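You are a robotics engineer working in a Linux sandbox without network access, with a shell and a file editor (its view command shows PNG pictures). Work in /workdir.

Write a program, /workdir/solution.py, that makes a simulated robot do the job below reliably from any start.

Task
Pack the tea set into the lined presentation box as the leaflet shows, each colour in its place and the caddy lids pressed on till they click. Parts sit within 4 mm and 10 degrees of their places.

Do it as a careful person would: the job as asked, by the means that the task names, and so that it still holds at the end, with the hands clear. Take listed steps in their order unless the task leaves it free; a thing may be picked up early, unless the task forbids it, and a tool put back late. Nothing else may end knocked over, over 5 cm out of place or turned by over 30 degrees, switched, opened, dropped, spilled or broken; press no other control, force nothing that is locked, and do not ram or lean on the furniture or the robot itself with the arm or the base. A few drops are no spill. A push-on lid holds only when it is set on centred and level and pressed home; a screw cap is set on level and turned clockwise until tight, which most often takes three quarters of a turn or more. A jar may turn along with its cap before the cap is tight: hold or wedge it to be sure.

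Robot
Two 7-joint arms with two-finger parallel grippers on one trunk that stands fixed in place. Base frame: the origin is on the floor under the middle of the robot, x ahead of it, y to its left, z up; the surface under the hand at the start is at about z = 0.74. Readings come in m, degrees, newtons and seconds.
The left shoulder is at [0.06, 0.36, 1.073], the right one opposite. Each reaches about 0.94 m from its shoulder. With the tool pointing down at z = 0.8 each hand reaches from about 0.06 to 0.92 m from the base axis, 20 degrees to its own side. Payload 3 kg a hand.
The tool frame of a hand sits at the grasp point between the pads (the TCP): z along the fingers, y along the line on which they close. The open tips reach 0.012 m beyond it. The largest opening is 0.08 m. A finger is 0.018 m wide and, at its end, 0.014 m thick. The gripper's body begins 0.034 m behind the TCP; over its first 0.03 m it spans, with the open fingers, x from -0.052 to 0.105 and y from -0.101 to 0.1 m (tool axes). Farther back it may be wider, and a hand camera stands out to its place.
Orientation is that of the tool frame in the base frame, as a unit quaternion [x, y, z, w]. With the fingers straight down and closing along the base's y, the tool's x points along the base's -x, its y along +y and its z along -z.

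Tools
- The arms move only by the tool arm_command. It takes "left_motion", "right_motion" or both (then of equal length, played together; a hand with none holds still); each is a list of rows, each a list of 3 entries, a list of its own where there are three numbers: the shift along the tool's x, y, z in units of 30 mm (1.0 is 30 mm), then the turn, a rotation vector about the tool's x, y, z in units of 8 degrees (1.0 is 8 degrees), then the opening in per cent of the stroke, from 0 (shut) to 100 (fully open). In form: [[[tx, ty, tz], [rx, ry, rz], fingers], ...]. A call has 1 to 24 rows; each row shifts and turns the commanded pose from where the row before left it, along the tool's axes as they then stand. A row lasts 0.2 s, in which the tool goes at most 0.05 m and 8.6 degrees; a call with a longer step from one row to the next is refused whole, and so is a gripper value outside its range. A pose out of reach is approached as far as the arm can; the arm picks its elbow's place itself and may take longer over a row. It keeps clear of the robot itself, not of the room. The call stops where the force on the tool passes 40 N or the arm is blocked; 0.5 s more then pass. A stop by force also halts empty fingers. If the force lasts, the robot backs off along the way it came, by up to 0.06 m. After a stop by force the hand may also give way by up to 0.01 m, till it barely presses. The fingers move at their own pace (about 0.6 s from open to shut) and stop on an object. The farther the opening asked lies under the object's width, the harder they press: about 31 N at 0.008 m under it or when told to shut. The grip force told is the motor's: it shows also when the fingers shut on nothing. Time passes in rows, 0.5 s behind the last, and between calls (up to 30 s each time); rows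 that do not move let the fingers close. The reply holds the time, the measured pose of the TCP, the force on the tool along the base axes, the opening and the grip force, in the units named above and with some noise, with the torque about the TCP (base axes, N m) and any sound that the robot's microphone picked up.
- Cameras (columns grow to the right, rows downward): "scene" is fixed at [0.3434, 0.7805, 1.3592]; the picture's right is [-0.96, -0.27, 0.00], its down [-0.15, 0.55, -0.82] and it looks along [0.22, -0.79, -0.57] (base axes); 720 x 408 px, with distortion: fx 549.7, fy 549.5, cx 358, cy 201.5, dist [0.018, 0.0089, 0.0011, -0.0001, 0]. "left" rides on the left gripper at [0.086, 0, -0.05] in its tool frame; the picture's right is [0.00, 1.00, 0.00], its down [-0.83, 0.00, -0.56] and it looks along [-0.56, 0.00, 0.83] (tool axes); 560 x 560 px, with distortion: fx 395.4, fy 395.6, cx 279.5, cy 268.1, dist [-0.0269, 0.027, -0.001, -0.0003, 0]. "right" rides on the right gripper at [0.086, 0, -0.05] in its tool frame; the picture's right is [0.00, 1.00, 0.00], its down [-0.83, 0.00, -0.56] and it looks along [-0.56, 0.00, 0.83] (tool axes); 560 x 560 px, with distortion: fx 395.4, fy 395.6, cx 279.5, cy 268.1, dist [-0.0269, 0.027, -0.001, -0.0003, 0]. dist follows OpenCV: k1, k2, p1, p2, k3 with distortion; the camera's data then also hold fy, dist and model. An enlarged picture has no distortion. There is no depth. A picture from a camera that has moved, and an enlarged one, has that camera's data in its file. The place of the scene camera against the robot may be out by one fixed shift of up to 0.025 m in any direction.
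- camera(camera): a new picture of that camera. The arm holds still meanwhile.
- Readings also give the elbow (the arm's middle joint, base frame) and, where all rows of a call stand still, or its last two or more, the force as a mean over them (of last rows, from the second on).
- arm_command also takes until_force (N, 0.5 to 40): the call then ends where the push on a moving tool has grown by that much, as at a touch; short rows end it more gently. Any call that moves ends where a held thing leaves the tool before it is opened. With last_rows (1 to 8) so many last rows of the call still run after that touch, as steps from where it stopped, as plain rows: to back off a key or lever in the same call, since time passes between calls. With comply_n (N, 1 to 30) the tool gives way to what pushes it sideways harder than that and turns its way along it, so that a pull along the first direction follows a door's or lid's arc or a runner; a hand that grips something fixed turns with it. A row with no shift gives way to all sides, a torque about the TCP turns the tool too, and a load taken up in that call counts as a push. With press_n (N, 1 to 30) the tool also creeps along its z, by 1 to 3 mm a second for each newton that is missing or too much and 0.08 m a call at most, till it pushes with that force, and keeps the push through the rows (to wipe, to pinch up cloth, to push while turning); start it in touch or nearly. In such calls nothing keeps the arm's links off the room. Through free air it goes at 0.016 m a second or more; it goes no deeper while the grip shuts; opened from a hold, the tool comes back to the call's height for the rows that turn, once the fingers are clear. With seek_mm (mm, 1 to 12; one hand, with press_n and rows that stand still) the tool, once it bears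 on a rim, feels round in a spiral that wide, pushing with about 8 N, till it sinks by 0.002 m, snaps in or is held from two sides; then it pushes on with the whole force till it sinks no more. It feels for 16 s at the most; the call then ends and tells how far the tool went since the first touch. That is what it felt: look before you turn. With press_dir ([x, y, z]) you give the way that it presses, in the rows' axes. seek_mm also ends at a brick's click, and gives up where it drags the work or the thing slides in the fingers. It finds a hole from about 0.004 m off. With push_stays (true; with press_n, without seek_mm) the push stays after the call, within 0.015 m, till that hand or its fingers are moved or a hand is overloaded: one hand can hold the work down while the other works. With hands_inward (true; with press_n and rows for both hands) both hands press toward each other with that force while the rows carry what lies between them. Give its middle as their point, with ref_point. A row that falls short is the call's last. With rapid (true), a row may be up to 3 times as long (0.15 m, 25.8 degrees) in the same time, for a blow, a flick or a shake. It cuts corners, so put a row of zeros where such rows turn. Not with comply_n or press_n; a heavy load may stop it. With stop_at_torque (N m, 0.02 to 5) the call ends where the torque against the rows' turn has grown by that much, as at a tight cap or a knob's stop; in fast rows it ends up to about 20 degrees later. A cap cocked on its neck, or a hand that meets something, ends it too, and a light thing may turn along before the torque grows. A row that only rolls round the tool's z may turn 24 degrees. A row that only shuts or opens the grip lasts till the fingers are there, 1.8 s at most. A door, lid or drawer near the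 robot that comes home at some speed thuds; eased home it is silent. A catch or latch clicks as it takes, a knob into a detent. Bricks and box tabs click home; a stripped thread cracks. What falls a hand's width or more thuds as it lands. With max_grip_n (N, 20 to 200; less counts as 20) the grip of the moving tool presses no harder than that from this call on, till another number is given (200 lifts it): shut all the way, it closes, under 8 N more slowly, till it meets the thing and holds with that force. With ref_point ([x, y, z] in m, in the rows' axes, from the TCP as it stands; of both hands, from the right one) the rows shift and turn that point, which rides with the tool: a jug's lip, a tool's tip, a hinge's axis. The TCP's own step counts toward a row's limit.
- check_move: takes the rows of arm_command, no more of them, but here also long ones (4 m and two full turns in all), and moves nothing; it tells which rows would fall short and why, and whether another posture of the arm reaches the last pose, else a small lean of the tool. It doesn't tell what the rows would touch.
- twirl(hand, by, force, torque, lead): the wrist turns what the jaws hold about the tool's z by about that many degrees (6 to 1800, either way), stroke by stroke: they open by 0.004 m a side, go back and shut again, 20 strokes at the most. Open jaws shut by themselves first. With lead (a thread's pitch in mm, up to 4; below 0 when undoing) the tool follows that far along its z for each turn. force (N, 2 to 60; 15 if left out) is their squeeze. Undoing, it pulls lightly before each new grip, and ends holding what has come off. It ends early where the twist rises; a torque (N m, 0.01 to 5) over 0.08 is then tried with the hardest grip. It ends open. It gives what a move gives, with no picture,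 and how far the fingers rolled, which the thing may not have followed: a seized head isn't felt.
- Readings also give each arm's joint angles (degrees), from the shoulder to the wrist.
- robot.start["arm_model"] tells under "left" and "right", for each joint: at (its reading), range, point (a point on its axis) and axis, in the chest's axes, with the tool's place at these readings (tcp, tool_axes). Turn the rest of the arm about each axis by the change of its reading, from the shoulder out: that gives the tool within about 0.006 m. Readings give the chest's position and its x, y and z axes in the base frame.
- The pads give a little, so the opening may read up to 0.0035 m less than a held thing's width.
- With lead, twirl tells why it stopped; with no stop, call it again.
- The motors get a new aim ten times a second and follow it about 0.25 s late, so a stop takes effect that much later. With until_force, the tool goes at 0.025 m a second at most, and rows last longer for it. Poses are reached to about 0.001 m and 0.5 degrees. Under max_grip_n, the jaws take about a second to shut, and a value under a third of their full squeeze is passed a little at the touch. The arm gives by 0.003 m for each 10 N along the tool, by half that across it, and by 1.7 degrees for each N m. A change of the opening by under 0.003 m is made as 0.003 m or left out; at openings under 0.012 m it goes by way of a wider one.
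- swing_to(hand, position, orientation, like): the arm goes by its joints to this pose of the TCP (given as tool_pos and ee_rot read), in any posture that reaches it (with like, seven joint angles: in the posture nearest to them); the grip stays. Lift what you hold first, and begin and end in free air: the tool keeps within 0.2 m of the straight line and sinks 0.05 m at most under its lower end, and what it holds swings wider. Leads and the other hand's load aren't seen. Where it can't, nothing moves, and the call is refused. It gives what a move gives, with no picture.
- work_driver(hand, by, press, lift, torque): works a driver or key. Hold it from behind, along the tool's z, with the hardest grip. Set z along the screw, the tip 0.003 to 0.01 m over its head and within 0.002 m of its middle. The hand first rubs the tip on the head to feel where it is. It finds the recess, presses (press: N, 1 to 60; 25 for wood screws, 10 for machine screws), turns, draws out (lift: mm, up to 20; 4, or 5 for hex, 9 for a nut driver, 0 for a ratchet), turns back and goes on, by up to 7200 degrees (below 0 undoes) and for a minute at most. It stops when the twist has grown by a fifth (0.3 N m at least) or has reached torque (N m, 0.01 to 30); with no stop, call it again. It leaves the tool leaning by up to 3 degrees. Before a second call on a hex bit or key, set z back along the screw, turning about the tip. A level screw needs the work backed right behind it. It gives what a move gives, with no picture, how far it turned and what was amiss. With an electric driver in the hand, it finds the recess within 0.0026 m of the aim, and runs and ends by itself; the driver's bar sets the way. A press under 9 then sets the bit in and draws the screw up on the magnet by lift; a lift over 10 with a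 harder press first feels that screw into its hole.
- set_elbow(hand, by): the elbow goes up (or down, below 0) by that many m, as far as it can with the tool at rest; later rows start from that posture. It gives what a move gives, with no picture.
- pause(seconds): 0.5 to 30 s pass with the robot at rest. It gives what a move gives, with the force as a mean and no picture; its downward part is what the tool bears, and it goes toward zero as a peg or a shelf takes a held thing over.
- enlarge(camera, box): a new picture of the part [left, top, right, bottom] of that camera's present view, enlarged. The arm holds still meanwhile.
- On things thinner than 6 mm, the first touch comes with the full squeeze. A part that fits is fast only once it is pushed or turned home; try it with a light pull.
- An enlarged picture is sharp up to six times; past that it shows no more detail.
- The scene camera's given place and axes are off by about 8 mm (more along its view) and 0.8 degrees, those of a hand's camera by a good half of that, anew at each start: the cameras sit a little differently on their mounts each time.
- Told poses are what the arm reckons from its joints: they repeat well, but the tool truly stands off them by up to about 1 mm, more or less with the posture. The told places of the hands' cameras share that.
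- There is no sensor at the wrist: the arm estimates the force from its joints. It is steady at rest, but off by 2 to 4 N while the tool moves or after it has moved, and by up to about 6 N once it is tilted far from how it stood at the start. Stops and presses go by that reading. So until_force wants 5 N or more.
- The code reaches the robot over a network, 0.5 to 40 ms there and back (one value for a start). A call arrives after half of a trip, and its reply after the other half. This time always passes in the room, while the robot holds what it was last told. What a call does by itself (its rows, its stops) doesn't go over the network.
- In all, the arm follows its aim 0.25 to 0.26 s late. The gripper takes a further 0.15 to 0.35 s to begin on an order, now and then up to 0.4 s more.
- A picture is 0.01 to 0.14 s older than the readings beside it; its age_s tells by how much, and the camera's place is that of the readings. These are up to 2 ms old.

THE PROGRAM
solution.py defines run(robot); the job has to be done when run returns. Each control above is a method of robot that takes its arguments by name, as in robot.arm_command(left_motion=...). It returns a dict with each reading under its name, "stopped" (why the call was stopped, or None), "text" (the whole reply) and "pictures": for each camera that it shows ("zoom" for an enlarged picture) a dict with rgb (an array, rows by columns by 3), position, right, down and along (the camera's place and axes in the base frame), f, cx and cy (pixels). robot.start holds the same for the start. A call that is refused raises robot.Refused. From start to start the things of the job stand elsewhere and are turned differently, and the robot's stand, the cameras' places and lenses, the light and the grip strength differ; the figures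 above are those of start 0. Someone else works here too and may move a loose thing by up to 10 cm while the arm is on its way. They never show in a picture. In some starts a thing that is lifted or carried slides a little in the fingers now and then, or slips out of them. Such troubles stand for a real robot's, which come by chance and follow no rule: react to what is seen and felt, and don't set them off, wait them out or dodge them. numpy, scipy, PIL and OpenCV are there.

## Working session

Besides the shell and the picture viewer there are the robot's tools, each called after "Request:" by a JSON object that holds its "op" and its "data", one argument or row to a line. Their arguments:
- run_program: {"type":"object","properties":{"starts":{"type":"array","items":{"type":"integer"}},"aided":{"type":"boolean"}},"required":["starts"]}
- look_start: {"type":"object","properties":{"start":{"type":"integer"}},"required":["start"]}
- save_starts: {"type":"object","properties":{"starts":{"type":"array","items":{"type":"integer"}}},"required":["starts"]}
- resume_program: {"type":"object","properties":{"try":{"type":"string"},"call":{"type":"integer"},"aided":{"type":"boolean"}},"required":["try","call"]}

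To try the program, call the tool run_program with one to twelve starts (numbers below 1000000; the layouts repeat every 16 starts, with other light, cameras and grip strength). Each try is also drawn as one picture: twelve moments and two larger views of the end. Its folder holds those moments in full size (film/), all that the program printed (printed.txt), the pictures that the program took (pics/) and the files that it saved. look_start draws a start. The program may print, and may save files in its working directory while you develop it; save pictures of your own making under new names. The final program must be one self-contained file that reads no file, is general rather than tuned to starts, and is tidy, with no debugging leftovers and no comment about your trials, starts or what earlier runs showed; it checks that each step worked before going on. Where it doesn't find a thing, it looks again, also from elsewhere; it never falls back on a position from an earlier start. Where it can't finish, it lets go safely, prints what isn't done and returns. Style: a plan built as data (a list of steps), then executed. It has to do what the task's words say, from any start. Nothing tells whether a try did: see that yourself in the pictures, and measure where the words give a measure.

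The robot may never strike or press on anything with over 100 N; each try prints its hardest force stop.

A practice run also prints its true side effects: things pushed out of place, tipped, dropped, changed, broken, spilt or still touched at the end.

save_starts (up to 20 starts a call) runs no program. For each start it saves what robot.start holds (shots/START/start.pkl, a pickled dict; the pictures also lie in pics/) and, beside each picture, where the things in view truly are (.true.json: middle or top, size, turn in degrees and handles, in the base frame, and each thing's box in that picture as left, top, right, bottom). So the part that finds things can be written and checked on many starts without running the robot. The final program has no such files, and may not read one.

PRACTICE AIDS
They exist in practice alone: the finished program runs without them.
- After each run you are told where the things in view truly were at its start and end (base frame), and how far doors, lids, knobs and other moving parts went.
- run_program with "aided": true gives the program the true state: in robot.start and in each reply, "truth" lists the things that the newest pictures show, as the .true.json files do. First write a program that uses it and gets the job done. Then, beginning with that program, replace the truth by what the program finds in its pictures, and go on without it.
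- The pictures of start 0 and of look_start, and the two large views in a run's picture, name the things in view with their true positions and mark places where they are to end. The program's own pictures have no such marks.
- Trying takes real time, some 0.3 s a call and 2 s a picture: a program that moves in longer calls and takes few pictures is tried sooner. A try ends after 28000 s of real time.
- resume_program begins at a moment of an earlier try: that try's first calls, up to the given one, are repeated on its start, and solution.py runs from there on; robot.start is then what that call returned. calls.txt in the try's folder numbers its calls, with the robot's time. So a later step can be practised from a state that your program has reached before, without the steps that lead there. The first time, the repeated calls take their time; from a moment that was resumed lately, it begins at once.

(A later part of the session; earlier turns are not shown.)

```bash
cd /workdir && ls src dev && wc -l src/*
```

```text
dev:
T6.pkl
a.png
b.png
box0.npy
box0.py
box1.npy
box1.py
build.sh
c.png
cal1.py
cal6.pkl
cand0.pkl
cand8.pkl
data.py
debug.py
e1.py
e2.py
ed.py
fv.py
lib0.py
lib1.py
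m0.png
m1.png
m10.png
m11.png
m12.png
m13.png
m14.png
m15.png
m2.png
m3.png
m4.png
m5.png
m6.png
m7.png
m8.png
m9.png
model_run.py
mont.py
mosaic.py
o1.txt
o2.txt
opt.py
ov.py
p1.py
prof.py
q.py
rec.py
scene0.pkl
scene1.pkl
scene10.pkl
scene11.pkl
scene12.pkl
scene13.pkl
scene14.pkl
scene15.pkl
scene2.pkl
scene3.pkl
scene4.pkl
scene5.pkl
scene6.pkl
scene7.pkl
scene8.pkl
scene9.pkl
t1.py
t2.py
t3.py
t4.py
t5.py
t6.py
t7.py
t8.py
t9.py
v0.py
zv.py

src:
00_head.py
10_shapes.py
15_set.py
20_vision.py
30_scene.py
40_reach.py
50_planner.py
60_hand.py
70_job.py
  107 src/00_head.py
  198 src/10_shapes.py
  147 src/15_set.py
  278 src/20_vision.py
  313 src/30_scene.py
  158 src/40_reach.py
  180 src/50_planner.py
  109 src/60_hand.py
  286 src/70_job.py
 1776 total
```

```bash
cd /workdir && cat src/00_head.py src/10_shapes.py src/15_set.py
```

```text
"""Packs the tea set into its lined presentation box, step by step as the leaflet shows."""

import copy
import itertools
from collections import namedtuple

import cv2
import numpy as np
from scipy.ndimage import gaussian_filter1d
from scipy.optimize import linear_sum_assignment
from scipy.spatial import cKDTree
from scipy.spatial.transform import Rotation

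MM = 0.001
UP = np.array([0.0, 0.0, 1.0])
DOWN = np.diag([-1.0, 1.0, -1.0])       # the tool with its fingers down, closing along the base's y


# ---------------------------------------------------------------------------
# Geometry: poses are 4 x 4 matrices, angles are in degrees
# ---------------------------------------------------------------------------

def unit(vectors):
    return vectors / np.maximum(np.linalg.norm(vectors, axis=-1, keepdims=True), 1e-12)


def dot(a, b):
    return (a * b).sum(-1)


def wrap(angle):
    return (angle + 180) % 360 - 180


def frame(rotation, position):
    rotation, position = np.asarray(rotation, float), np.asarray(position, float)
    pose = np.zeros(np.broadcast_shapes(rotation.shape[:-2], position.shape[:-1]) + (4, 4))
    pose[..., :3, :3], pose[..., :3, 3], pose[..., 3, 3] = rotation, position, 1
    return pose


def turn_matrix(vectors):
    """Rotation matrices of rotation vectors that are given in degrees."""
    vectors = np.asarray(vectors, float)
    return Rotation.from_rotvec(np.radians(vectors.reshape(-1, 3))).as_matrix().reshape(vectors.shape + (3,))


def level(x, y, z, yaw=0.0):
    return frame(turn_matrix(np.multiply.outer(yaw, UP)), [x, y, z])


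def inverse(pose):
    back = np.swapaxes(pose[..., :3, :3], -1, -2)
    return frame(back, -(back @ pose[..., :3, 3:])[..., 0])


def apply(pose, points):
    return points @ pose[:3, :3].T + pose[:3, 3]


def twisted(pose, twist, pivot):
    """The pose shifted by twist[:3] and turned about the pivot by twist[3:] (radians)."""
    turn = Rotation.from_rotvec(twist[3:]).as_matrix()
    return frame(turn, pivot + twist[:3] - turn @ pivot) @ pose


def raised(pose, height):
    return frame(np.eye(3), np.multiply.outer(height, UP)) @ pose


def yaw_of(pose):
    return np.degrees(np.arctan2(pose[..., 1, 0], pose[..., 0, 0]))


def lean_of(pose):
    return np.degrees(np.arccos(np.clip(pose[..., 2, 2], -1, 1)))


def attitude(angles):
    """The tool's rotation for (yaw, pitch, roll); a positive pitch swings the fingers away from the camera."""
    yaw, pitch, roll = np.moveaxis(np.asarray(angles, float), -1, 0)
    return turn_matrix(np.multiply.outer(yaw, UP)) @ turn_matrix(np.stack([roll, -pitch, 0 * yaw], -1)) @ DOWN


def angles_of(rotation):
    """The inverse of attitude(), with the yaw between -180 and 180."""
    turn = rotation @ DOWN
    yaw = np.degrees(np.arctan2(turn[..., 1, 0] - turn[..., 0, 1], turn[..., 0, 0] + turn[..., 1, 1]))
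    swing = turn_matrix(np.multiply.outer(-yaw, UP)) @ turn
    swing = np.degrees(Rotation.from_matrix(swing.reshape(-1, 3, 3)).as_rotvec()).reshape(yaw.shape + (3,))
    return np.stack([yaw, -swing[..., 1], swing[..., 0]], -1)


def corners(box, margin=0.0):
    """The eight corners of a box that is given as (lowest corner, highest corner)."""
    return np.array(list(itertools.product(*zip(box[0] - margin, box[1] + margin))))


def finger_boxes(width):
    """Both fingers at this opening, as boxes in the tool's frame."""
    one = np.array([[[-9, 0, -8], [9, 14.5, 12]], [[-10, 1, -15], [10, 20, -8]], [[-11, 6, -34], [11, 27, -15]]]) * MM
    one[:, :, 1] += width / 2
    other = one.copy()
    other[:, :, 1] = -one[:, ::-1, 1]
    return np.vstack([one, other])


# ---------------------------------------------------------------------------
# Shapes: outline(eye) gives the edges that a camera sees, plan those that are searched for from above,
# and skin the points that the hand has to keep off. A shape's origin is the middle of its foot.
# ---------------------------------------------------------------------------

def ring(radius, height, count, centre=(0, 0)):
    """Points and tangents round a level circle."""
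    angle = np.arange(count) * 2 * np.pi / count
    cos, sin = np.cos(angle), np.sin(angle)
    return np.c_[centre[0] + radius * cos, centre[1] + radius * sin, np.full(count, height)], np.c_[-sin, cos, 0 * cos]


def loop(points):
    """Points and tangents round a closed curve."""
    return points, unit(np.roll(points, -1, 0) - np.roll(points, 1, 0))


def line(start, end, spacing):
    """Points and tangents along a straight edge, short of its ends."""
    start, end = np.array(start, float), np.array(end, float)
    count = max(3, round(np.linalg.norm(end - start) / spacing))
    return start + np.outer((np.arange(count) + 1) / (count + 1), end - start), np.tile(unit(end - start), (count, 1))


def oblong(x, y, length, width, height, spacing):
    ends = [(x + i * length / 2, y + j * width / 2, height) for i, j in ((-1, -1), (1, -1), (1, 1), (-1, 1))]
    return joined(line(ends[k - 1], ends[k], spacing) for k in range(4))


def joined(curves):
    return tuple(np.vstack(column) for column in zip(*curves))


def sifted(curve, keep):
    return curve[0][keep], curve[1][keep]


def resampled(path, spacing):
    """A polyline's own points, and more between them so that no gap is wider than the spacing."""
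    pieces = [np.linspace(a, b, int(np.linalg.norm(b - a) / spacing) + 1, endpoint=False)
              for a, b in zip(path, path[1:])]
    return np.vstack(pieces + [path[-1]])


def block_skin(low, high, spacing=4 * MM):
    """Points on the top and sides of a block."""
    axes = [np.linspace(a, b, int((b - a) / spacing) + 2) for a, b in zip(low, high)]
    grid = np.stack(np.meshgrid(*axes), -1).reshape(-1, 3)
    return grid[(grid[:, :2] == low[:2]).any(1) | (grid == high).any(1)]


class Round:
    """A turned part, in mm: its outer profile as (radius, height), and as `mouth` a height and the radii that show
    there from above. It may have sharp circles (radius, height[, x]), rounded brims of which only the near side
    shows, tubes that stand out from it (x, height, radius), and a beak that juts out from its top along x."""

    def __init__(self, profile, mouth, circles=(), brims=(), tubes=(), beak=0.0):
        self.profile = resampled(np.array(profile) * MM, 3 * MM)
        self.height, self.beak = self.profile[:, 1].max(), beak * MM
        self.rings = np.vstack([self.flared(ring(r, z, 72)[0]) for r, z in np.array(profile) * MM])
        self.circles = [ring(r * MM, z * MM, int(14 + 1.4 * r), (sum(x) * MM, 0)) for r, z, *x in circles]
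        self.openings = np.array([circle for circle in circles if len(circle) == 2]).reshape(-1, 2) * MM
        self.brims = [loop(self.flared(ring(r * MM, z * MM, 60)[0])) for r, z in brims]
        self.tubes = [np.insert(resampled(np.array(tube) * MM, 2.5 * MM), 1, 0, axis=1) for tube in tubes]
        self.plan = joined(ring(r * MM, mouth[0] * MM, 60) for r in mouth[1:])
        widest = np.maximum.accumulate(self.profile[::-1, 0])[::-1]
        skin = [self.flared(ring(r, z, int(r / (0.6 * MM)) + 1)[0]) for r, z in zip(widest, self.profile[:, 1])]
        skin += [tube[:, :3] + tube[:, 3:] * way for tube in self.tubes for way in np.vstack([np.eye(3), -np.eye(3)])]
        self.skin = np.vstack(skin + [ring(0.4 * widest[-1], self.height, 6)[0]])
        self.span = np.hypot(self.skin[:, 0], self.skin[:, 1]).max()

    def flared(self, points):
        bulge = np.exp(-(np.arctan2(points[:, 1], points[:, 0]) / 0.23) ** 2) * (points[:, 2] > self.height - 3 * MM)
        return points + self.beak * bulge[:, None] * unit(points * [1, 1, 0])

    def inside(self, points):
        """How far points lie within the outer profile."""
        radius = np.interp(points[..., 2], *self.profile.T[::-1], left=0, right=0)
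        return radius - np.hypot(points[..., 0], points[..., 1])

    def outline(self, eye):
        curves = [self.silhouette(eye)] + [self.tube_sides(tube, eye) for tube in self.tubes]
        if eye[2] > self.height:
            curves += [sifted(circle, self.shows_through(circle[0], eye)) for circle in self.circles]
            curves += [sifted(brim, dot(unit(brim[0] * [1, 1, 0]), unit(eye - brim[0])) > 0.05) for brim in self.brims]
        curve = joined(curves)
        for tube in self.tubes:
            rays, balls = unit(eye - curve[0])[:, None], tube[:, :3] - curve[0][:, None]
            covers = (np.linalg.norm(np.cross(balls, rays), axis=2) < 0.85 * tube[:, 3]) & (dot(balls, rays) > 3 * MM)
            curve = sifted(curve, ~covers.any(1))
        return curve

    def shows_through(self, points, eye):
        """Whether each point is seen through all the openings above it."""
        share = (self.openings[:, 1] - points[:, 2:]) / (eye[2] - points[:, 2:])
        passing = np.linalg.norm(points[:, None, :2] + share[..., None] * (eye - points)[:, None, :2], axis=2)
        return ((passing < self.openings[:, 0] - 0.5 * MM) | (share < 1e-6)).all(1)

    def silhouette(self, eye):
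        ahead = unit(self.height / 2 * UP - eye)
        right = unit(np.cross(ahead, [0.1, 0.9, 0.4]))
        rays = self.rings - eye
        flat = rays @ np.c_[right, np.cross(ahead, right)] / (rays @ ahead)[:, None]
        hull = cv2.convexHull(flat.astype(np.float32), returnPoints=False)[:, 0]
        hull = np.r_[hull, hull[0]]
        arc = np.r_[0, np.linalg.norm(np.diff(flat[hull], axis=0), axis=1).cumsum()]
        marks = (np.arange(72) + 0.5) * arc[-1] / 72
        after = np.searchsorted(arc, marks)
        start, end = self.rings[hull[after - 1]], self.rings[hull[after]]
        points = start + (end - start) * ((marks - arc[after - 1]) / (arc[after] - arc[after - 1]))[:, None]
        real = (np.abs(self.inside(points)) < 0.25 * MM) | (np.linalg.norm(end - start, axis=1) < 4 * MM)
        return sifted((points, unit(end - start)), real)

    def tube_sides(self, tube, eye):
        along = unit(np.gradient(tube[:, :3], axis=0))
        side = tube[:, 3:] * unit(np.cross(along, eye - tube[:, :3]))
        points, along = np.vstack([tube[:, :3] + side, tube[:, :3] - side]), np.vstack([along, along])
        sight = points[:, None] + unit(eye - points)[:, None] * np.arange(0, 80, 4)[:, None] * MM
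        return sifted((points, along), (self.inside(sight) < 0).all(1))


class Angular:
    """A block (length, width, height) with rounded edges. It may have a channel (length, width) in its top that is
    open toward x, or a disc of some radius inlaid in each of its faces across x. All in mm."""

    def __init__(self, size, rounding=0.0, channel=(0, 0), disc=0):
        half, self.rounding = np.array(size) * [0.5, 0.5, 1] * MM, rounding * MM
        low, high = half * [-1, -1, 0], half
        self.height, self.span, self.skin = high[2], np.hypot(*high[:2]), block_skin(low, high)
        self.edges, self.inlays = [], []
        core, (length, width) = corners((low, high), -self.rounding), np.array(channel) * MM
        for a, b in itertools.combinations(core, 2):
            if (a != b).sum() == 1 and not (length and (np.minimum(a, b) == core[-1])[::2].all()):
                faces = np.diag(np.where(a == core[-1], 1.0, -1.0))[a == b]
                self.edges.append((faces, *line(a, b, min(3 * MM, np.linalg.norm(b - a) / 6))))
        if length:
            ends = [(high[0] - x * length, y * width / 2, high[2]) for x, y in ((0, 1), (1, 1), (1, -1), (0, -1))]
            self.inlays += [(UP, *line(a, b, min(3 * MM, np.abs(np.subtract(a, b)).max() / 6)))
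                            for a, b in zip(ends, ends[1:])]
        self.plan = joined([oblong(0, 0, *np.array(size) * MM, 3 * MM)] + [inlay[1:] for inlay in self.inlays])
        for side in (-1, 1) if disc else ():
            points = ring(disc * MM, side * high[0], 40)[0][:, ::-1] + high[2] / 2 * UP
            self.inlays.append((np.array([side, 0, 0]), *loop(points)))

    def outline(self, eye):
        curves = [(points, along) for face, points, along in self.inlays if face @ unit(eye - points[0]) > 0.15]
        for faces, points, along in self.edges:
            ray, out = unit(eye - points[0]), faces.sum(0)
            if (faces @ ray).max() > 0.03:
                side = unit(np.cross(along[0], ray))
                side = unit(out) if (faces @ ray).min() > 0.03 else side * np.sign(side @ out)
                curves.append((points + self.rounding * side, along))
        return joined(curves)


class Case:
    """The presentation box. Its x runs along the long side and its y toward the back."""
    LINING, FLOOR = 24 * MM, 10 * MM
    HOLES = [(-131, 64, 23.9), (-28, 64, 30.4), (62, 64, 26.9), (131, 64, 23.9)] + [
        (x, y, 23.1) for y in (-12, -74) for x in (-128, -64, 0)]
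    SLOTS = [(x, -8, 8.45, 55.9) for x in (62, 87, 112, 137)] + [(98, -78, 118, 18.9)]

    def __init__(self):
        self.half, self.height, self.span = np.array([168, 111]) * MM, 38 * MM, 202 * MM
        self.plan = joined([ring(r * MM, self.LINING, 36, (x * MM, y * MM)) for x, y, r in self.HOLES]
                           + [oblong(*np.array(slot) * MM, self.LINING, 5 * MM) for slot in self.SLOTS])
        walls = block_skin(np.r_[-self.half, 0], np.r_[self.half, self.height])
        walls = walls[(np.abs(walls[:, :2]) == self.half).any(1)]
        inner = walls[walls[:, 2] > self.LINING] * np.r_[1 - 3 * MM / self.half, 1]
        lining = block_skin(np.r_[-self.half, self.LINING], np.r_[self.half, self.LINING], 6 * MM)
        self.skin = np.vstack([walls, inner, np.unique(lining, axis=0)])
        self.inlay = joined([self.plan, oblong(0, 0, *(2 * self.half - 6 * MM), self.LINING, 6 * MM)])
        self.brim = oblong(0, 0, *(2 * self.half), 37.6 * MM, 8 * MM)

    def outline(self, eye):
        points = self.inlay[0]
        at_wall = points + (eye - points) * (self.height - self.LINING) / (eye[2] - self.LINING)
        clear = (np.abs(at_wall[:, :2]) < self.half - 4 * MM).all(1)
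        beyond = (np.cross(self.brim[1], UP) * unit(eye - self.brim[0])).sum(1) < -0.05
        return joined([sifted(self.inlay, clear), sifted(self.brim, beyond)])


class Board:
    """The leaflet on its stand. Its origin is the middle of its lower edge and it leans back along x."""

    def __init__(self):
        foot, rise = np.array([0, 210, 5]) * MM, 300 * MM * turn_matrix([0, 28, 0])[:, 2]
        ends = [foot * [1, -1, 1], foot, foot + rise, foot * [1, -1, 1] + rise]
        self.height, self.span = ends[2][2], 0.3
        self.edges = joined(line(ends[k - 1], ends[k], 12 * MM) for k in range(4))
        self.plan = line(ends[0], ends[1], 3 * MM)
        face = np.linspace(np.linspace(ends[0], ends[1], 61), np.linspace(ends[3], ends[2], 61), 61).reshape(-1, 3)
        self.skin = np.vstack([face, face[np.abs(face[:, 1]) == 210 * MM] * [1, 1, 0] + 5 * MM * UP])

    def outline(self, eye):
        return self.edges


# ---------------------------------------------------------------------------
# The tea set: what each part looks like, where it may be held, and where it belongs
# ---------------------------------------------------------------------------

# shape:  its geometry;  paint: points that show its colour
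# marks:  (points, weights for red, green and blue) that answer most when the part's turn is guessed right
# grasps: the ways to hold it, cheapest first;  turns: the turns at which it looks the same, or None if it is round
Kind = namedtuple("Kind", "shape paint marks grasps turns", defaults=(None, (), (), (0,)))

# tools: tool poses in the part's frame, each with its price;  holds: the part's pose in the tool's frame once gripped
# plays: how much wider than the part the fingers may open;  rough grasps only serve to fetch a part nearer
Grasps = namedtuple("Grasps", "prices tools holds width plays rough")

PITCHES = (0, 7, -7, 14, -14, 21, -21, -27, -33, -38)


def pinches(width, plays, lows, yaws, spots=(0,), rolls=(0,), price=0.0, pitches=PITCHES, short=0, skew=0):
    """Grasps across a width at spots along the part's x, with the pads reaching down to each (height, price).

    The tool may stop short of the spot, and may close at a skew, which swings the part round between the pads.
    """
    x, yaw, roll = np.array(list(itertools.product(spots, yaws, rolls)), float).T

    def tools(low, pitch, heading):
        rotation = attitude(np.c_[heading, np.full(len(x), pitch), roll])
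        height = low + np.abs(rotation[:, 2]) @ [9, -width / 2, 12]
        return frame(rotation, (np.c_[x, 0 * x, height] + level(0, 0, 0, heading)[:, :3, 0] * short) * MM)

    return [Grasps(price + low_price + abs(pitch) / 12 + np.abs(x) / 30 + np.abs(roll) / 8 + abs(skew) / 10,
                   tools(low, pitch, yaw + skew), inverse(tools(low, pitch, yaw)), width * MM,
                   (np.array(plays) + 0.7 * abs(skew)) * MM, bool(short or any(rolls)))
            for (low, low_price), pitch in itertools.product(lows, pitches)]


def stretches(width, plays, low, yaws, short=11, **more):
    """Grasps with the very tips of the fingers and the hand laid far over, for parts at the end of the arm's reach."""
    return pinches(width, plays, [(low, 0)], yaws, price=3, pitches=(-27, -33, -39, -45, -50), short=short, **more)


def off_axis(angle):
    """The tool's yaws at which the fingers close at least this far from a handle or spout."""
    return ANY_YAW[np.abs(ANY_YAW % 180 - 90) >= angle]


def kind(shape, paint, grasps, marks=(), turns=None):
    return Kind(shape, np.vstack([curve[0] for curve in paint]) * MM,
                [(np.array(points, float) * MM, np.array(weights, float)) for points, weights in marks],
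                sorted(grasps, key=lambda option: option.prices.min()), turns)


ALL_ROUND = np.arange(0, 360, 10)
ANY_YAW = np.arange(0, 360, 4)
VENT_IN_VIEW = np.arange(50, 320, 10)
CELADON = (-1, 0.3, 0.7)

BOX = Kind(Case())
LEAFLET = Kind(Board())
RACK = Kind(Angular((104, 70, 16)))
CUP = kind(Round([(13, 0), (13.3, 2.5), (18.5, 5.5), (21.4, 11), (22.4, 17), (22.8, 23), (23.8, 24.7), (24.2, 25.8),
                  (23.6, 27.2), (22.3, 27.7)], mouth=(26, 24, 20.2), brims=[(20.2, 26), (24.1, 25.7)]),
           [ring(22, 27.3, 16), ring(18, 20, 16)],
           pinches(48, (18, 10, 5), [(16, 0), (18, 0.4), (20.5, 1.5)], ALL_ROUND) + stretches(48, (18, 10), 13, ANY_YAW))
CADDY = kind(Round([(22.3, 0), (23, 0.7), (23, 49.6), (22.6, 50)], mouth=(50, 23, 20.3), circles=[(20.3, 50)]),
             [ring(21.6, 50, 24)],
             pinches(46, (18, 10, 5), [(30, 0), (37, 1)], ALL_ROUND) + stretches(46, (18, 10), 29, ANY_YAW))
CADDY_LID = kind(Round([(19, 0), (19, 5.9), (23.1, 6), (23.1, 15.6), (22.7, 16.6), (21.7, 17), (0, 17.1)],
                       mouth=(15, 23.1)),
                 [ring(14, 17, 16)],
                 pinches(46.2, (18, 10, 5), [(7, 0)], ALL_ROUND) + stretches(46.2, (18, 10), 4, ANY_YAW, short=9))
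PITCHER = kind(Round([(21, 0), (24.4, 3), (25.7, 8), (26.2, 15), (25.8, 22), (25, 30), (24.3, 38), (24.4, 44),
                      (25.1, 47), (25.1, 47.7)], mouth=(48, 25, 22.1), brims=[(22.1, 47.7), (25.1, 47.4)], beak=3.3),
               [ring(23.5, 48, 24)],
               pinches(50, (18, 10, 6), [(27.5, 0), (33, 0.5), (39, 1.5)], off_axis(28))
               + stretches(50, (22,), 22, ANY_YAW),
               marks=[([(27, y, 47.7) for y in (-1.5, 0, 1.5)], CELADON),
                      ([(23.5, y, 47.7) for y in (-1, 1)], (0, 0, -0.5))], turns=(0,))
STRAINER = kind(Round([(12.5, 0), (20, 12.6), (29, 12.7), (29, 20)], mouth=(19, 29, 27, 17.7),
                      circles=[(26.9, 20), (17.9, 14.5), (11.5, 3.3)], brims=[(29, 20)]),
                [ring(21, 14.5, 16), ring(28, 20, 16)],
                pinches(58, (16, 10, 5), [(5, 0), (9, 0.3), (12.5, 1)], ALL_ROUND) + stretches(58, (16, 10), 5, ANY_YAW))
POT_LID = kind(Round([(13.6, 0), (13.6, 6), (17.3, 6.1), (17.7, 7.2), (16.2, 8.9), (10, 12), (3.2, 13.5), (3, 17),
                      (4.5, 19.5), (5, 21.5), (4.5, 24.5), (2.5, 26.5), (0, 27)], mouth=(7.5, 17.6),
                     circles=[(1.7, 12, 8.7)], brims=[(17.6, 7.5)], tubes=[[(0, 18, 3.5), (0, 22, 5)]]),
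               [ring(13, 11, 16)], pinches(10.5, (16, 8), [(15.5, 0), (17.5, 1)], VENT_IN_VIEW)
               + pinches(10.5, (16, 8), [(15.5, 0), (17.5, 1)], np.setdiff1d(ALL_ROUND, VENT_IN_VIEW), price=1.5)
               + stretches(10.5, (16, 8), 15, ANY_YAW, short=5),
               marks=[(ring(0.7, 12, 5, (8.7, 0))[0], (0, -0.5, -0.5))], turns=(0,))
HANDLE = [(-27, 39.3, 5.8), (-32, 41.6, 5.4), (-38, 42.3, 5), (-43.4, 39.8, 4.5), (-46.4, 34.4, 4.1), (-46.8, 28.5, 3.8),
          (-45.3, 23.2, 3.9), (-41.9, 19, 4.2), (-37.4, 15.7, 4.4), (-30, 13.5, 4.8)]
SPOUT = [(28.5, 26, 10), (30.3, 38, 7.8), (33.8, 46.5, 4.4)]
TEAPOT = kind(Round([(20, 0), (21, 2.5), (27, 7), (30, 13), (31.5, 19), (31.8, 25), (31, 31), (28.9, 37), (25.7, 42),
                     (21.5, 45.5), (19.3, 47.9), (18.6, 48.7)], mouth=(47, 19.5, 15),
                    circles=[(15.1, 46.7), (18.2, 48.7)], tubes=[HANDLE, SPOUT]),
              [ring(24, 43, 16)],
              pinches(63.2, (16, 10, 5), [(16.5, 0), (19.5, 0.7)], off_axis(28))
              + stretches(63.2, (16.8,), 12, off_axis(24)),
              marks=[([(x, 0, z) for x, z, _ in HANDLE[2:8]], CELADON)], turns=(0,))
COASTER = kind(Angular((7, 54, 54), rounding=1.8, disc=20), [line((0, -26, 54), (0, 26, 54), 3)],
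               pinches(7, (10, 3.6), [(40, 0), (45, 1)], (90, 270))
               + pinches(54, (16, 8), [(38, 0)], (0, 180), price=4), turns=(0, 180))
SCOOP = kind(Angular((114, 16, 19.5), rounding=0.6, channel=(102, 10.3)),
             [line((-55, y, 19.5), (55, y, 19.5), 5) for y in (-6.5, 6.5)],
             pinches(16, (14, 6), [(11, 0), (14, 1)], (0, 180), range(-48, 49, 16))
             + pinches(16, (22, 12), [(8, 0), (11, 0.3), (14, 1)], (0, 180), range(-51, 52, 17), range(-20, 21, 4), 1.5)
             + [grasps for skew in range(-45, 46, 15) for grasps in stretches(
                 16, (16, 10), 4, (0, 180), spots=range(-48, 49, 16), rolls=range(-16, 17, 8), skew=skew)],
             marks=[([(x, 0, 19.5) for x in (-55, -52, -49, -47)], (1, 0, -0.5))], turns=(0,))

# Colours as tint() gives them.
GLAZE, BAMBOO = (0.0, -0.31, -0.41), (-0.13, 0.09, 0.19)
PARTS = {
    "pitcher": (PITCHER, GLAZE), "teapot": (TEAPOT, GLAZE), "strainer": (STRAINER, GLAZE), "pot lid": (POT_LID, GLAZE),
    "red caddy": (CADDY, (-0.48, 0.46, 0.07)), "green caddy": (CADDY, (-0.46, -0.35, -0.24)),
    "red lid": (CADDY_LID, (-0.5, 0.69, 0.13)), "green lid": (CADDY_LID, (-0.47, -0.51, -0.32)),
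    "white cup": (CUP, (0.21, -0.12, -0.3)), "yellow cup": (CUP, (-0.09, 0.03, 0.36)),
    "pink cup": (CUP, (0.02, 0.16, -0.17)), "green cup": (CUP, (-0.27, -0.35, -0.23)),
    "blue cup": (CUP, (-0.43, -0.28, -0.71)), "black cup": (CUP, (-0.74, -0.08, -0.29)),
    "scoop": (SCOOP, BAMBOO), **{f"coaster {number}": (COASTER, BAMBOO) for number in (1, 2, 3, 4)},
}

# A part goes onto its base with its foot at seat = (x, y, z in mm, turn). It first can touch the base `entry` mm above
# that, and may be let go `slack` mm above it. Steps of one stage may be taken in any order.
Step = namedtuple("Step", "stage part base seat entry slack click", defaults=(14, 0, False))

PLAN = [
    Step(1, "pitcher", "box", (62, 64, 10, -90)),
    Step(1, "teapot", "box", (-28, 64, 10, 0)),
    Step(2, "strainer", "pitcher", (0, 0, 35, 0), entry=12.7),
    Step(2, "pot lid", "teapot", (0, 0, 40.5, 0), entry=8.5),
    Step(3, "red caddy", "box", (-131, 64, 10, 0)),
    Step(3, "green caddy", "box", (131, 64, 10, 0)),
    Step(4, "red lid", "red caddy", (0, 0, 44, 0), entry=6, click=True),
    Step(4, "green lid", "green caddy", (0, 0, 44, 0), entry=6, click=True),
    Step(5, "green cup", "box", (-128, -74, 10, 0), slack=2),
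    Step(5, "white cup", "box", (-128, -12, 10, 0), slack=2),
    Step(5, "yellow cup", "box", (-64, -12, 10, 0), slack=2),
    Step(5, "blue cup", "box", (-64, -74, 10, 0), slack=2),
    Step(5, "pink cup", "box", (0, -12, 10, 0), slack=2),
    Step(5, "black cup", "box", (0, -74, 10, 0), slack=2),
    Step(6, "scoop", "box", (98, -78, 10, 0), slack=4.5),
    Step(6, "coaster 1", "box", (62, -8, 10, 0)),
    Step(6, "coaster 2", "box", (87, -8, 10, 0)),
    Step(6, "coaster 3", "box", (112, -8, 10, 0)),
    Step(6, "coaster 4", "box", (137, -8, 10, 0)),
]
```

```bash
cd /workdir && cat src/20_vision.py
```

```text
# ---------------------------------------------------------------------------
# Pictures
# ---------------------------------------------------------------------------

OPPONENT = np.array([[1 / 3, 1 / 3, 1 / 3], [1, -1, 0], [0.5, 0.5, -1]]).T


class View:
    """One picture of a hand camera, free of distortion, with the hand's state at that time."""

    def __init__(self, picture, eye, tool, width):
        self.eye, self.tool, self.width = eye, tool, width
        self.lens = np.array([[picture["f"], 0, picture["cx"] - 0.5],
                              [0, picture.get("fy", picture["f"]), picture["cy"] - 0.5], [0, 0, 1]])
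        self.size = picture["rgb"].shape[1::-1]
        grid = cv2.initUndistortRectifyMap(self.lens, np.array(picture.get("dist", [0.0] * 5), float),
                                           None, self.lens, self.size, cv2.CV_32FC1)
        smooth = cv2.GaussianBlur(picture["rgb"].astype(np.float32), (0, 0), 0.7)
        self.image = cv2.remap(smooth, *grid, cv2.INTER_CUBIC, borderMode=cv2.BORDER_REPLICATE).clip(0, 255)
        axes = np.array([picture["right"], picture["down"], picture["along"]], float).T
        self.told = frame(Rotation.from_matrix(axes).as_matrix(), picture["position"])
        self.place()

    def place(self):
        """Apply the camera's mounting correction and blank out the fingers."""
        self.pose = self.told @ self.eye.mount
        self.origin = self.pose[:3, 3]
        self.matrix = self.lens @ inverse(self.pose)[:3]
        self.open = np.zeros(self.size[::-1], np.uint8)
        self.open[4:-4, 4:-4] = 1
        for box in finger_boxes(self.width):
            self.blank(apply(self.tool, corners(box, self.eye.slack)))

    def copy(self):
        twin = copy.copy(self)
        twin.open = self.open.copy()
        return twin

    def blank(self, points):
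        """Ignore the part of the picture that these points' hull covers."""
        points = points[(points - self.origin) @ self.pose[:3, 2] > 0.01]
        if len(points):
            cv2.fillConvexPoly(self.open, cv2.convexHull(self.project(points).round().astype(np.int32)), 0)

    def covers(self, pose, span):
        """Whether anything within the span of a pose may be in the picture."""
        depth = (pose[:3, 3] - self.origin) @ self.pose[:3, 2]
        return depth > 0.02 and np.abs(self.project(pose[:3, 3]) / self.size - 0.5).max() < 0.5 + span / depth

    def project(self, points):
        q = points @ self.matrix[:, :3].T + self.matrix[:, 3]
        return q[..., :2] / np.maximum(q[..., 2:], 1e-4)

    def shows(self, pixels):
        u, v = (np.clip(pixels[..., k], 0, self.size[k] - 1).round().astype(int) for k in (0, 1))
        return self.open[v, u] > 0

    def sample(self, pixels):
        grid = pixels.astype(np.float32).reshape(len(pixels), -1, 2)
        values = cv2.remap(self.image, grid, None, cv2.INTER_LINEAR, borderMode=cv2.BORDER_REPLICATE)
        return values.reshape(*pixels.shape[:-1], 3)

    def flatten(self, chart, height):
        """The picture laid onto a level plane, and where on it the picture is of use."""
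        plane = np.array([[0, chart.cell, chart.low[0]], [chart.cell, 0, chart.low[1]], [0, 0, height], [0, 0, 1]])
        warp, size = self.matrix @ plane, chart.shape[::-1]
        flat = cv2.warpPerspective(self.image, warp, size, flags=cv2.INTER_LINEAR | cv2.WARP_INVERSE_MAP)
        seen = cv2.warpPerspective(self.open, warp, size, flags=cv2.INTER_NEAREST | cv2.WARP_INVERSE_MAP)
        rows, columns = np.ogrid[:size[1], :size[0]]
        ahead = warp[2, 0] * columns + warp[2, 1] * rows + warp[2, 2] > 0.03
        return flat, (cv2.erode(seen, np.ones((3, 3))) > 0) & ahead


class Eye:
    """What is known of one hand camera: how it sits on its mount, and how it renders the table."""

    def __init__(self):
        self.mount = np.eye(4)
        self.slack = 8 * MM
        self.wood = None


class Chart:
    """A grid over a part of the table; rows run along x, columns along y."""

    def __init__(self, low, high, cell):
        self.low, self.cell = np.array(low, float), cell
        self.shape = tuple(int(n) + 1 for n in (np.array(high) - self.low) / cell)

    def places(self, rows, columns):
        return self.low + self.cell * np.stack([rows, columns], -1)


class Edges:
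    """How strongly a picture changes across a predicted outline, on either side of it."""
    STEP = 0.5

    def __init__(self, view, points, tangents, reach):
        pixels = view.project(points)
        along = unit(view.project(points + 1e-4 * tangents) - pixels)
        across = along[:, ::-1] * [1, -1]
        keep = view.shows(pixels) & view.shows(pixels + 3 * across) & view.shows(pixels - 3 * across)
        self.view, self.points, self.pixels, self.across = view, points[keep], pixels[keep], across[keep]
        self.middle = int(reach / self.STEP)
        self.offsets = np.arange(-self.middle, self.middle + 1) * self.STEP
        self.strength = np.zeros((0, len(self.offsets)))
        if keep.any():
            steps = np.arange(-self.middle - 1, self.middle + 2) * self.STEP
            line = self.pixels[:, None] + steps[:, None] * self.across[:, None]
            colours = sum(view.sample(line + k * along[keep, None]) for k in (-1.2, 0, 1.2)) / 3
            self.strength = np.linalg.norm(colours[:, 2:] - colours[:, :-2], axis=2)
            self.strength /= colours.mean((1, 2))[:, None] + 60

    def slopes(self, twists, pivot):
        """Pixels across the outline for a unit of each twist about the pivot."""
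        shifts = twists[:, None, :3] + np.cross(twists[:, None, 3:], self.points - pivot)
        return ((self.view.project(self.points + 1e-5 * shifts) - self.pixels) * self.across).sum(2).T / 1e-5

    def support(self, offsets, blur):
        """Total evidence of an edge for each column of trial offsets, which may be out by the blur."""
        index = (offsets / self.STEP + self.middle).round().clip(0, 2 * self.middle).astype(int)
        evidence = self.strength / (self.strength + 0.03 + 0.5 * self.strength.max(1, keepdims=True, initial=0))
        return np.take_along_axis(gaussian_filter1d(evidence, blur / self.STEP), index, 1).sum(0)

    def nearest(self, spread):
        """Offset of the likeliest edge at each point, and the trust in it."""
        g = self.strength
        peak = np.zeros_like(g)
        peak[:, 1:-1] = g[:, 1:-1] * (g[:, 1:-1] >= g[:, :-2]) * (g[:, 1:-1] > g[:, 2:])
        best = (peak * np.exp(-0.5 * (self.offsets / spread) ** 2)).argmax(1).clip(1, g.shape[1] - 2)
        rows = np.arange(len(g))
        before, at, after = g[rows, best - 1], g[rows, best], g[rows, best + 1]
        fine = np.clip(0.5 * (before - after) / np.minimum(before - 2 * at + after, -1e-9), -1, 1)
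        found = peak[rows, best] ** 2
        return self.offsets[best] + self.STEP * fine, found / (found + 0.022 ** 2)


def outlines(shape, pose, views, reach, floor):
    """The edge evidence round a shape's outline in each view that shows some of it."""
    found = []
    for view in views:
        if not view.covers(pose, shape.span):
            continue
        points, tangents = shape.outline(apply(inverse(pose), view.origin))
        points, tangents = apply(pose, points), tangents @ pose[:3, :3].T
        above = points[:, 2] > floor
        pixels = reach * view.lens[0, 0] / np.linalg.norm(view.origin - pose[:3, 3])
        edges = Edges(view, points[above], tangents[above], 4 + min(pixels, 60))
        if len(edges.points) >= 8:
            edges.share = len(edges.points) / above.sum()
            found.append(edges)
    return found


Match = namedtuple("Match", "pose score seen")


def fit(shape, pose, views, freedom, pivot=None, floor=0.0):
    """Move a shape till its outline lies on the pictures' edges.

    freedom holds the twists by which the pose may be off, each as large as it is likely to get.
    The match tells which share of the outline found an edge, and how many whole outlines were in view.
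    """
    freedom = np.array(freedom, float)
    pivot = pose[:3, 3] if pivot is None else pivot
    reach = np.linalg.norm(freedom[:, :3], axis=1).max() + shape.span * np.linalg.norm(freedom[:, 3:], axis=1).max()
    amounts, span, blur = np.zeros(len(freedom)), 1.0, np.inf
    while blur > 0.6:
        groups = outlines(shape, twisted(pose, amounts @ freedom, pivot), views, 1.2 * span * reach, floor)
        if not groups:
            return Match(pose, 0.0, 0.0)
        slopes = [edges.slopes(freedom, pivot) for edges in groups]
        effect = span * np.sqrt((np.vstack(slopes) ** 2).mean(0))
        counts = np.ceil(np.clip(effect / 0.6, 1, (3000 ** (1 / len(freedom)) - 1) / 2)).astype(int)
        steps = np.stack(np.meshgrid(*[np.linspace(-span, span, 2 * n + 1) for n in counts])).reshape(len(freedom), -1)
        blur = np.linalg.norm(effect / counts) / 3.5
        support = sum(edges.support(slope @ steps, blur) for edges, slope in zip(groups, slopes))
        trials = amounts[:, None] + steps
        amounts, span = trials[:, (support * (1 - 0.04 * (trials ** 2).sum(0))).argmax()], span / 2
    for spread in (2.0, 1.5, 1.0, None):
        moved = twisted(pose, amounts @ freedom, pivot)
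        groups = outlines(shape, moved, views, 0, floor)
        if not groups:
            return Match(pose, 0.0, 0.0)
        offsets, trust = np.hstack([edges.nearest(spread or 1.0) for edges in groups])
        if spread is None:
            return Match(moved, float((trust * np.exp(-(offsets / 1.5) ** 4)).mean()), sum(e.share for e in groups))
        slope = np.vstack([edges.slopes(freedom, pivot) for edges in groups])
        amounts = amounts + robust_step(slope, offsets, trust, 0.5 * spread, amounts)


def robust_step(slope, offsets, trust, scale, amounts):
    """Least squares that discounts outliers and holds the amounts near zero where the edges say little."""
    step = np.zeros(slope.shape[1])
    for _ in range(5):
        weight = trust / (1 + ((offsets - slope @ step) / scale) ** 2)
        step = np.linalg.solve(slope.T @ (slope * weight[:, None]) + 2 * np.eye(len(step)),
                               slope.T @ (weight * offsets) - 2 * amounts)
    return step


def on_table(shift, turn=0.0):
    """The freedom of a thing that stands on a level surface."""
    twists = [[shift, 0, 0, 0, 0, 0], [0, shift, 0, 0, 0, 0]]
    return twists + [[0, 0, 0, 0, 0, np.radians(turn)]] if turn else twists


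def edge_field(views, chart, height):
    """Direction (as a doubled angle) and clearness of the edges on which the views agree at this height."""
    total, weights = np.zeros(chart.shape, np.complex64), np.full(chart.shape, 0.25, np.float32)
    for view in views:
        flat, seen = view.flatten(chart, height)
        flat = np.log(flat + 40)
        gx, gy = cv2.Sobel(flat, -1, 0, 1, scale=1 / 8), cv2.Sobel(flat, -1, 1, 0, scale=1 / 8)
        xx, yy, xy = (cv2.transform(product, np.ones((1, 3))) for product in (gx * gx, gy * gy, gx * gy))
        total += seen * (xx - yy + 2j * xy) / (xx + yy + 0.05 ** 2)
        weights += seen
    return total / weights


def propose(shape, field, chart, foot, count, yaws):
    """The poses at which the shape's level edges agree best with an edge field."""
    points, tangents = shape.plan
    half = int(np.hypot(points[:, 0], points[:, 1]).max() / chart.cell) + 3
    best, turns = np.full(chart.shape, -1, np.float32), np.zeros(chart.shape)
    parts = np.ascontiguousarray(field.real), np.ascontiguousarray(field.imag)
    for yaw in yaws:
        turn = level(0, 0, 0, yaw)
        rows, columns = (apply(turn, points)[:, :2] / chart.cell).round().astype(int).T + half
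        direction = -unit(apply(turn, tangents)[:, :2]).dot([1, 1j]) ** 2
        response = 0
        for part, weights in zip(parts, (direction.real, direction.imag)):
            kernel = np.zeros((2 * half + 1,) * 2, np.float32)
            np.add.at(kernel, (rows, columns), weights / len(weights))
            response = response + cv2.filter2D(part, -1, kernel, borderType=cv2.BORDER_CONSTANT)
        turns[response > best] = yaw
        best = np.maximum(best, response)
    rows, columns = np.nonzero((best == cv2.dilate(best, np.ones((11, 11)))) & (best > 0.1))
    order = np.argsort(-best[rows, columns])[:count]
    return [level(*chart.places(rows[k], columns[k]), foot, turns[rows[k], columns[k]]) for k in order]


def calibrate(views, box, pose, height_doubt):
    """Find how one camera sits on its mount, and the box's pose, from the box's edges in several views."""
    eye = views[0].eye
    sizes = np.diag([8 * MM] * 3 + [0.02] * 3)
    moves = np.diag([0.02, 0.02, height_doubt, 0, 0, 0.1])[[0, 1, 2, 5]]
    amounts = np.r_[np.r_[eye.mount[:3, 3], Rotation.from_matrix(eye.mount[:3, :3]).as_rotvec()] / np.diag(sizes),
                    np.zeros(4)]
    for spread in (8, 6, 4, 3, 2, 1.5, 1, 1):
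        moved, slopes, found = twisted(pose, amounts[6:] @ moves, pose[:3, 3]), [], []
        for edges in outlines(box, moved, views, 3 * spread * MM, 0.0):
            axes = edges.view.pose[:3, :3]
            twists = np.hstack([sizes[:, :3] @ axes.T, sizes[:, 3:] @ axes.T])
            slopes.append(np.hstack([-edges.slopes(twists, edges.view.origin), edges.slopes(moves, moved[:3, 3])]))
            found.append(edges.nearest(spread))
        if not found:
            return Match(pose, 0.0, 0.0)
        offsets, trust = np.hstack(found)
        amounts += robust_step(np.vstack(slopes), offsets, trust, 0.4 * spread, amounts)
        eye.mount, eye.slack = twisted(np.eye(4), amounts[:6] @ sizes, np.zeros(3)), 1.5 * MM
        for view in views:
            view.place()
    return fit(box, twisted(pose, amounts[6:] @ moves, pose[:3, 3]), views, on_table(MM, 0.3))


def colours(view, points):
    """The colours of those points that the view shows."""
    pixels = view.project(points)
    return view.sample(pixels[:, None])[:, 0][view.shows(pixels)]


def tint(views, points):
    """Median colour at these points against the table's: (brightness, redness, yellowness) as log ratios."""
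    seen = np.vstack([(colours(view, points) + 8) / (view.eye.wood + 8) for view in views])
    return np.median(np.log(seen) @ OPPONENT, axis=0) if len(seen) else np.full(3, np.nan)
```

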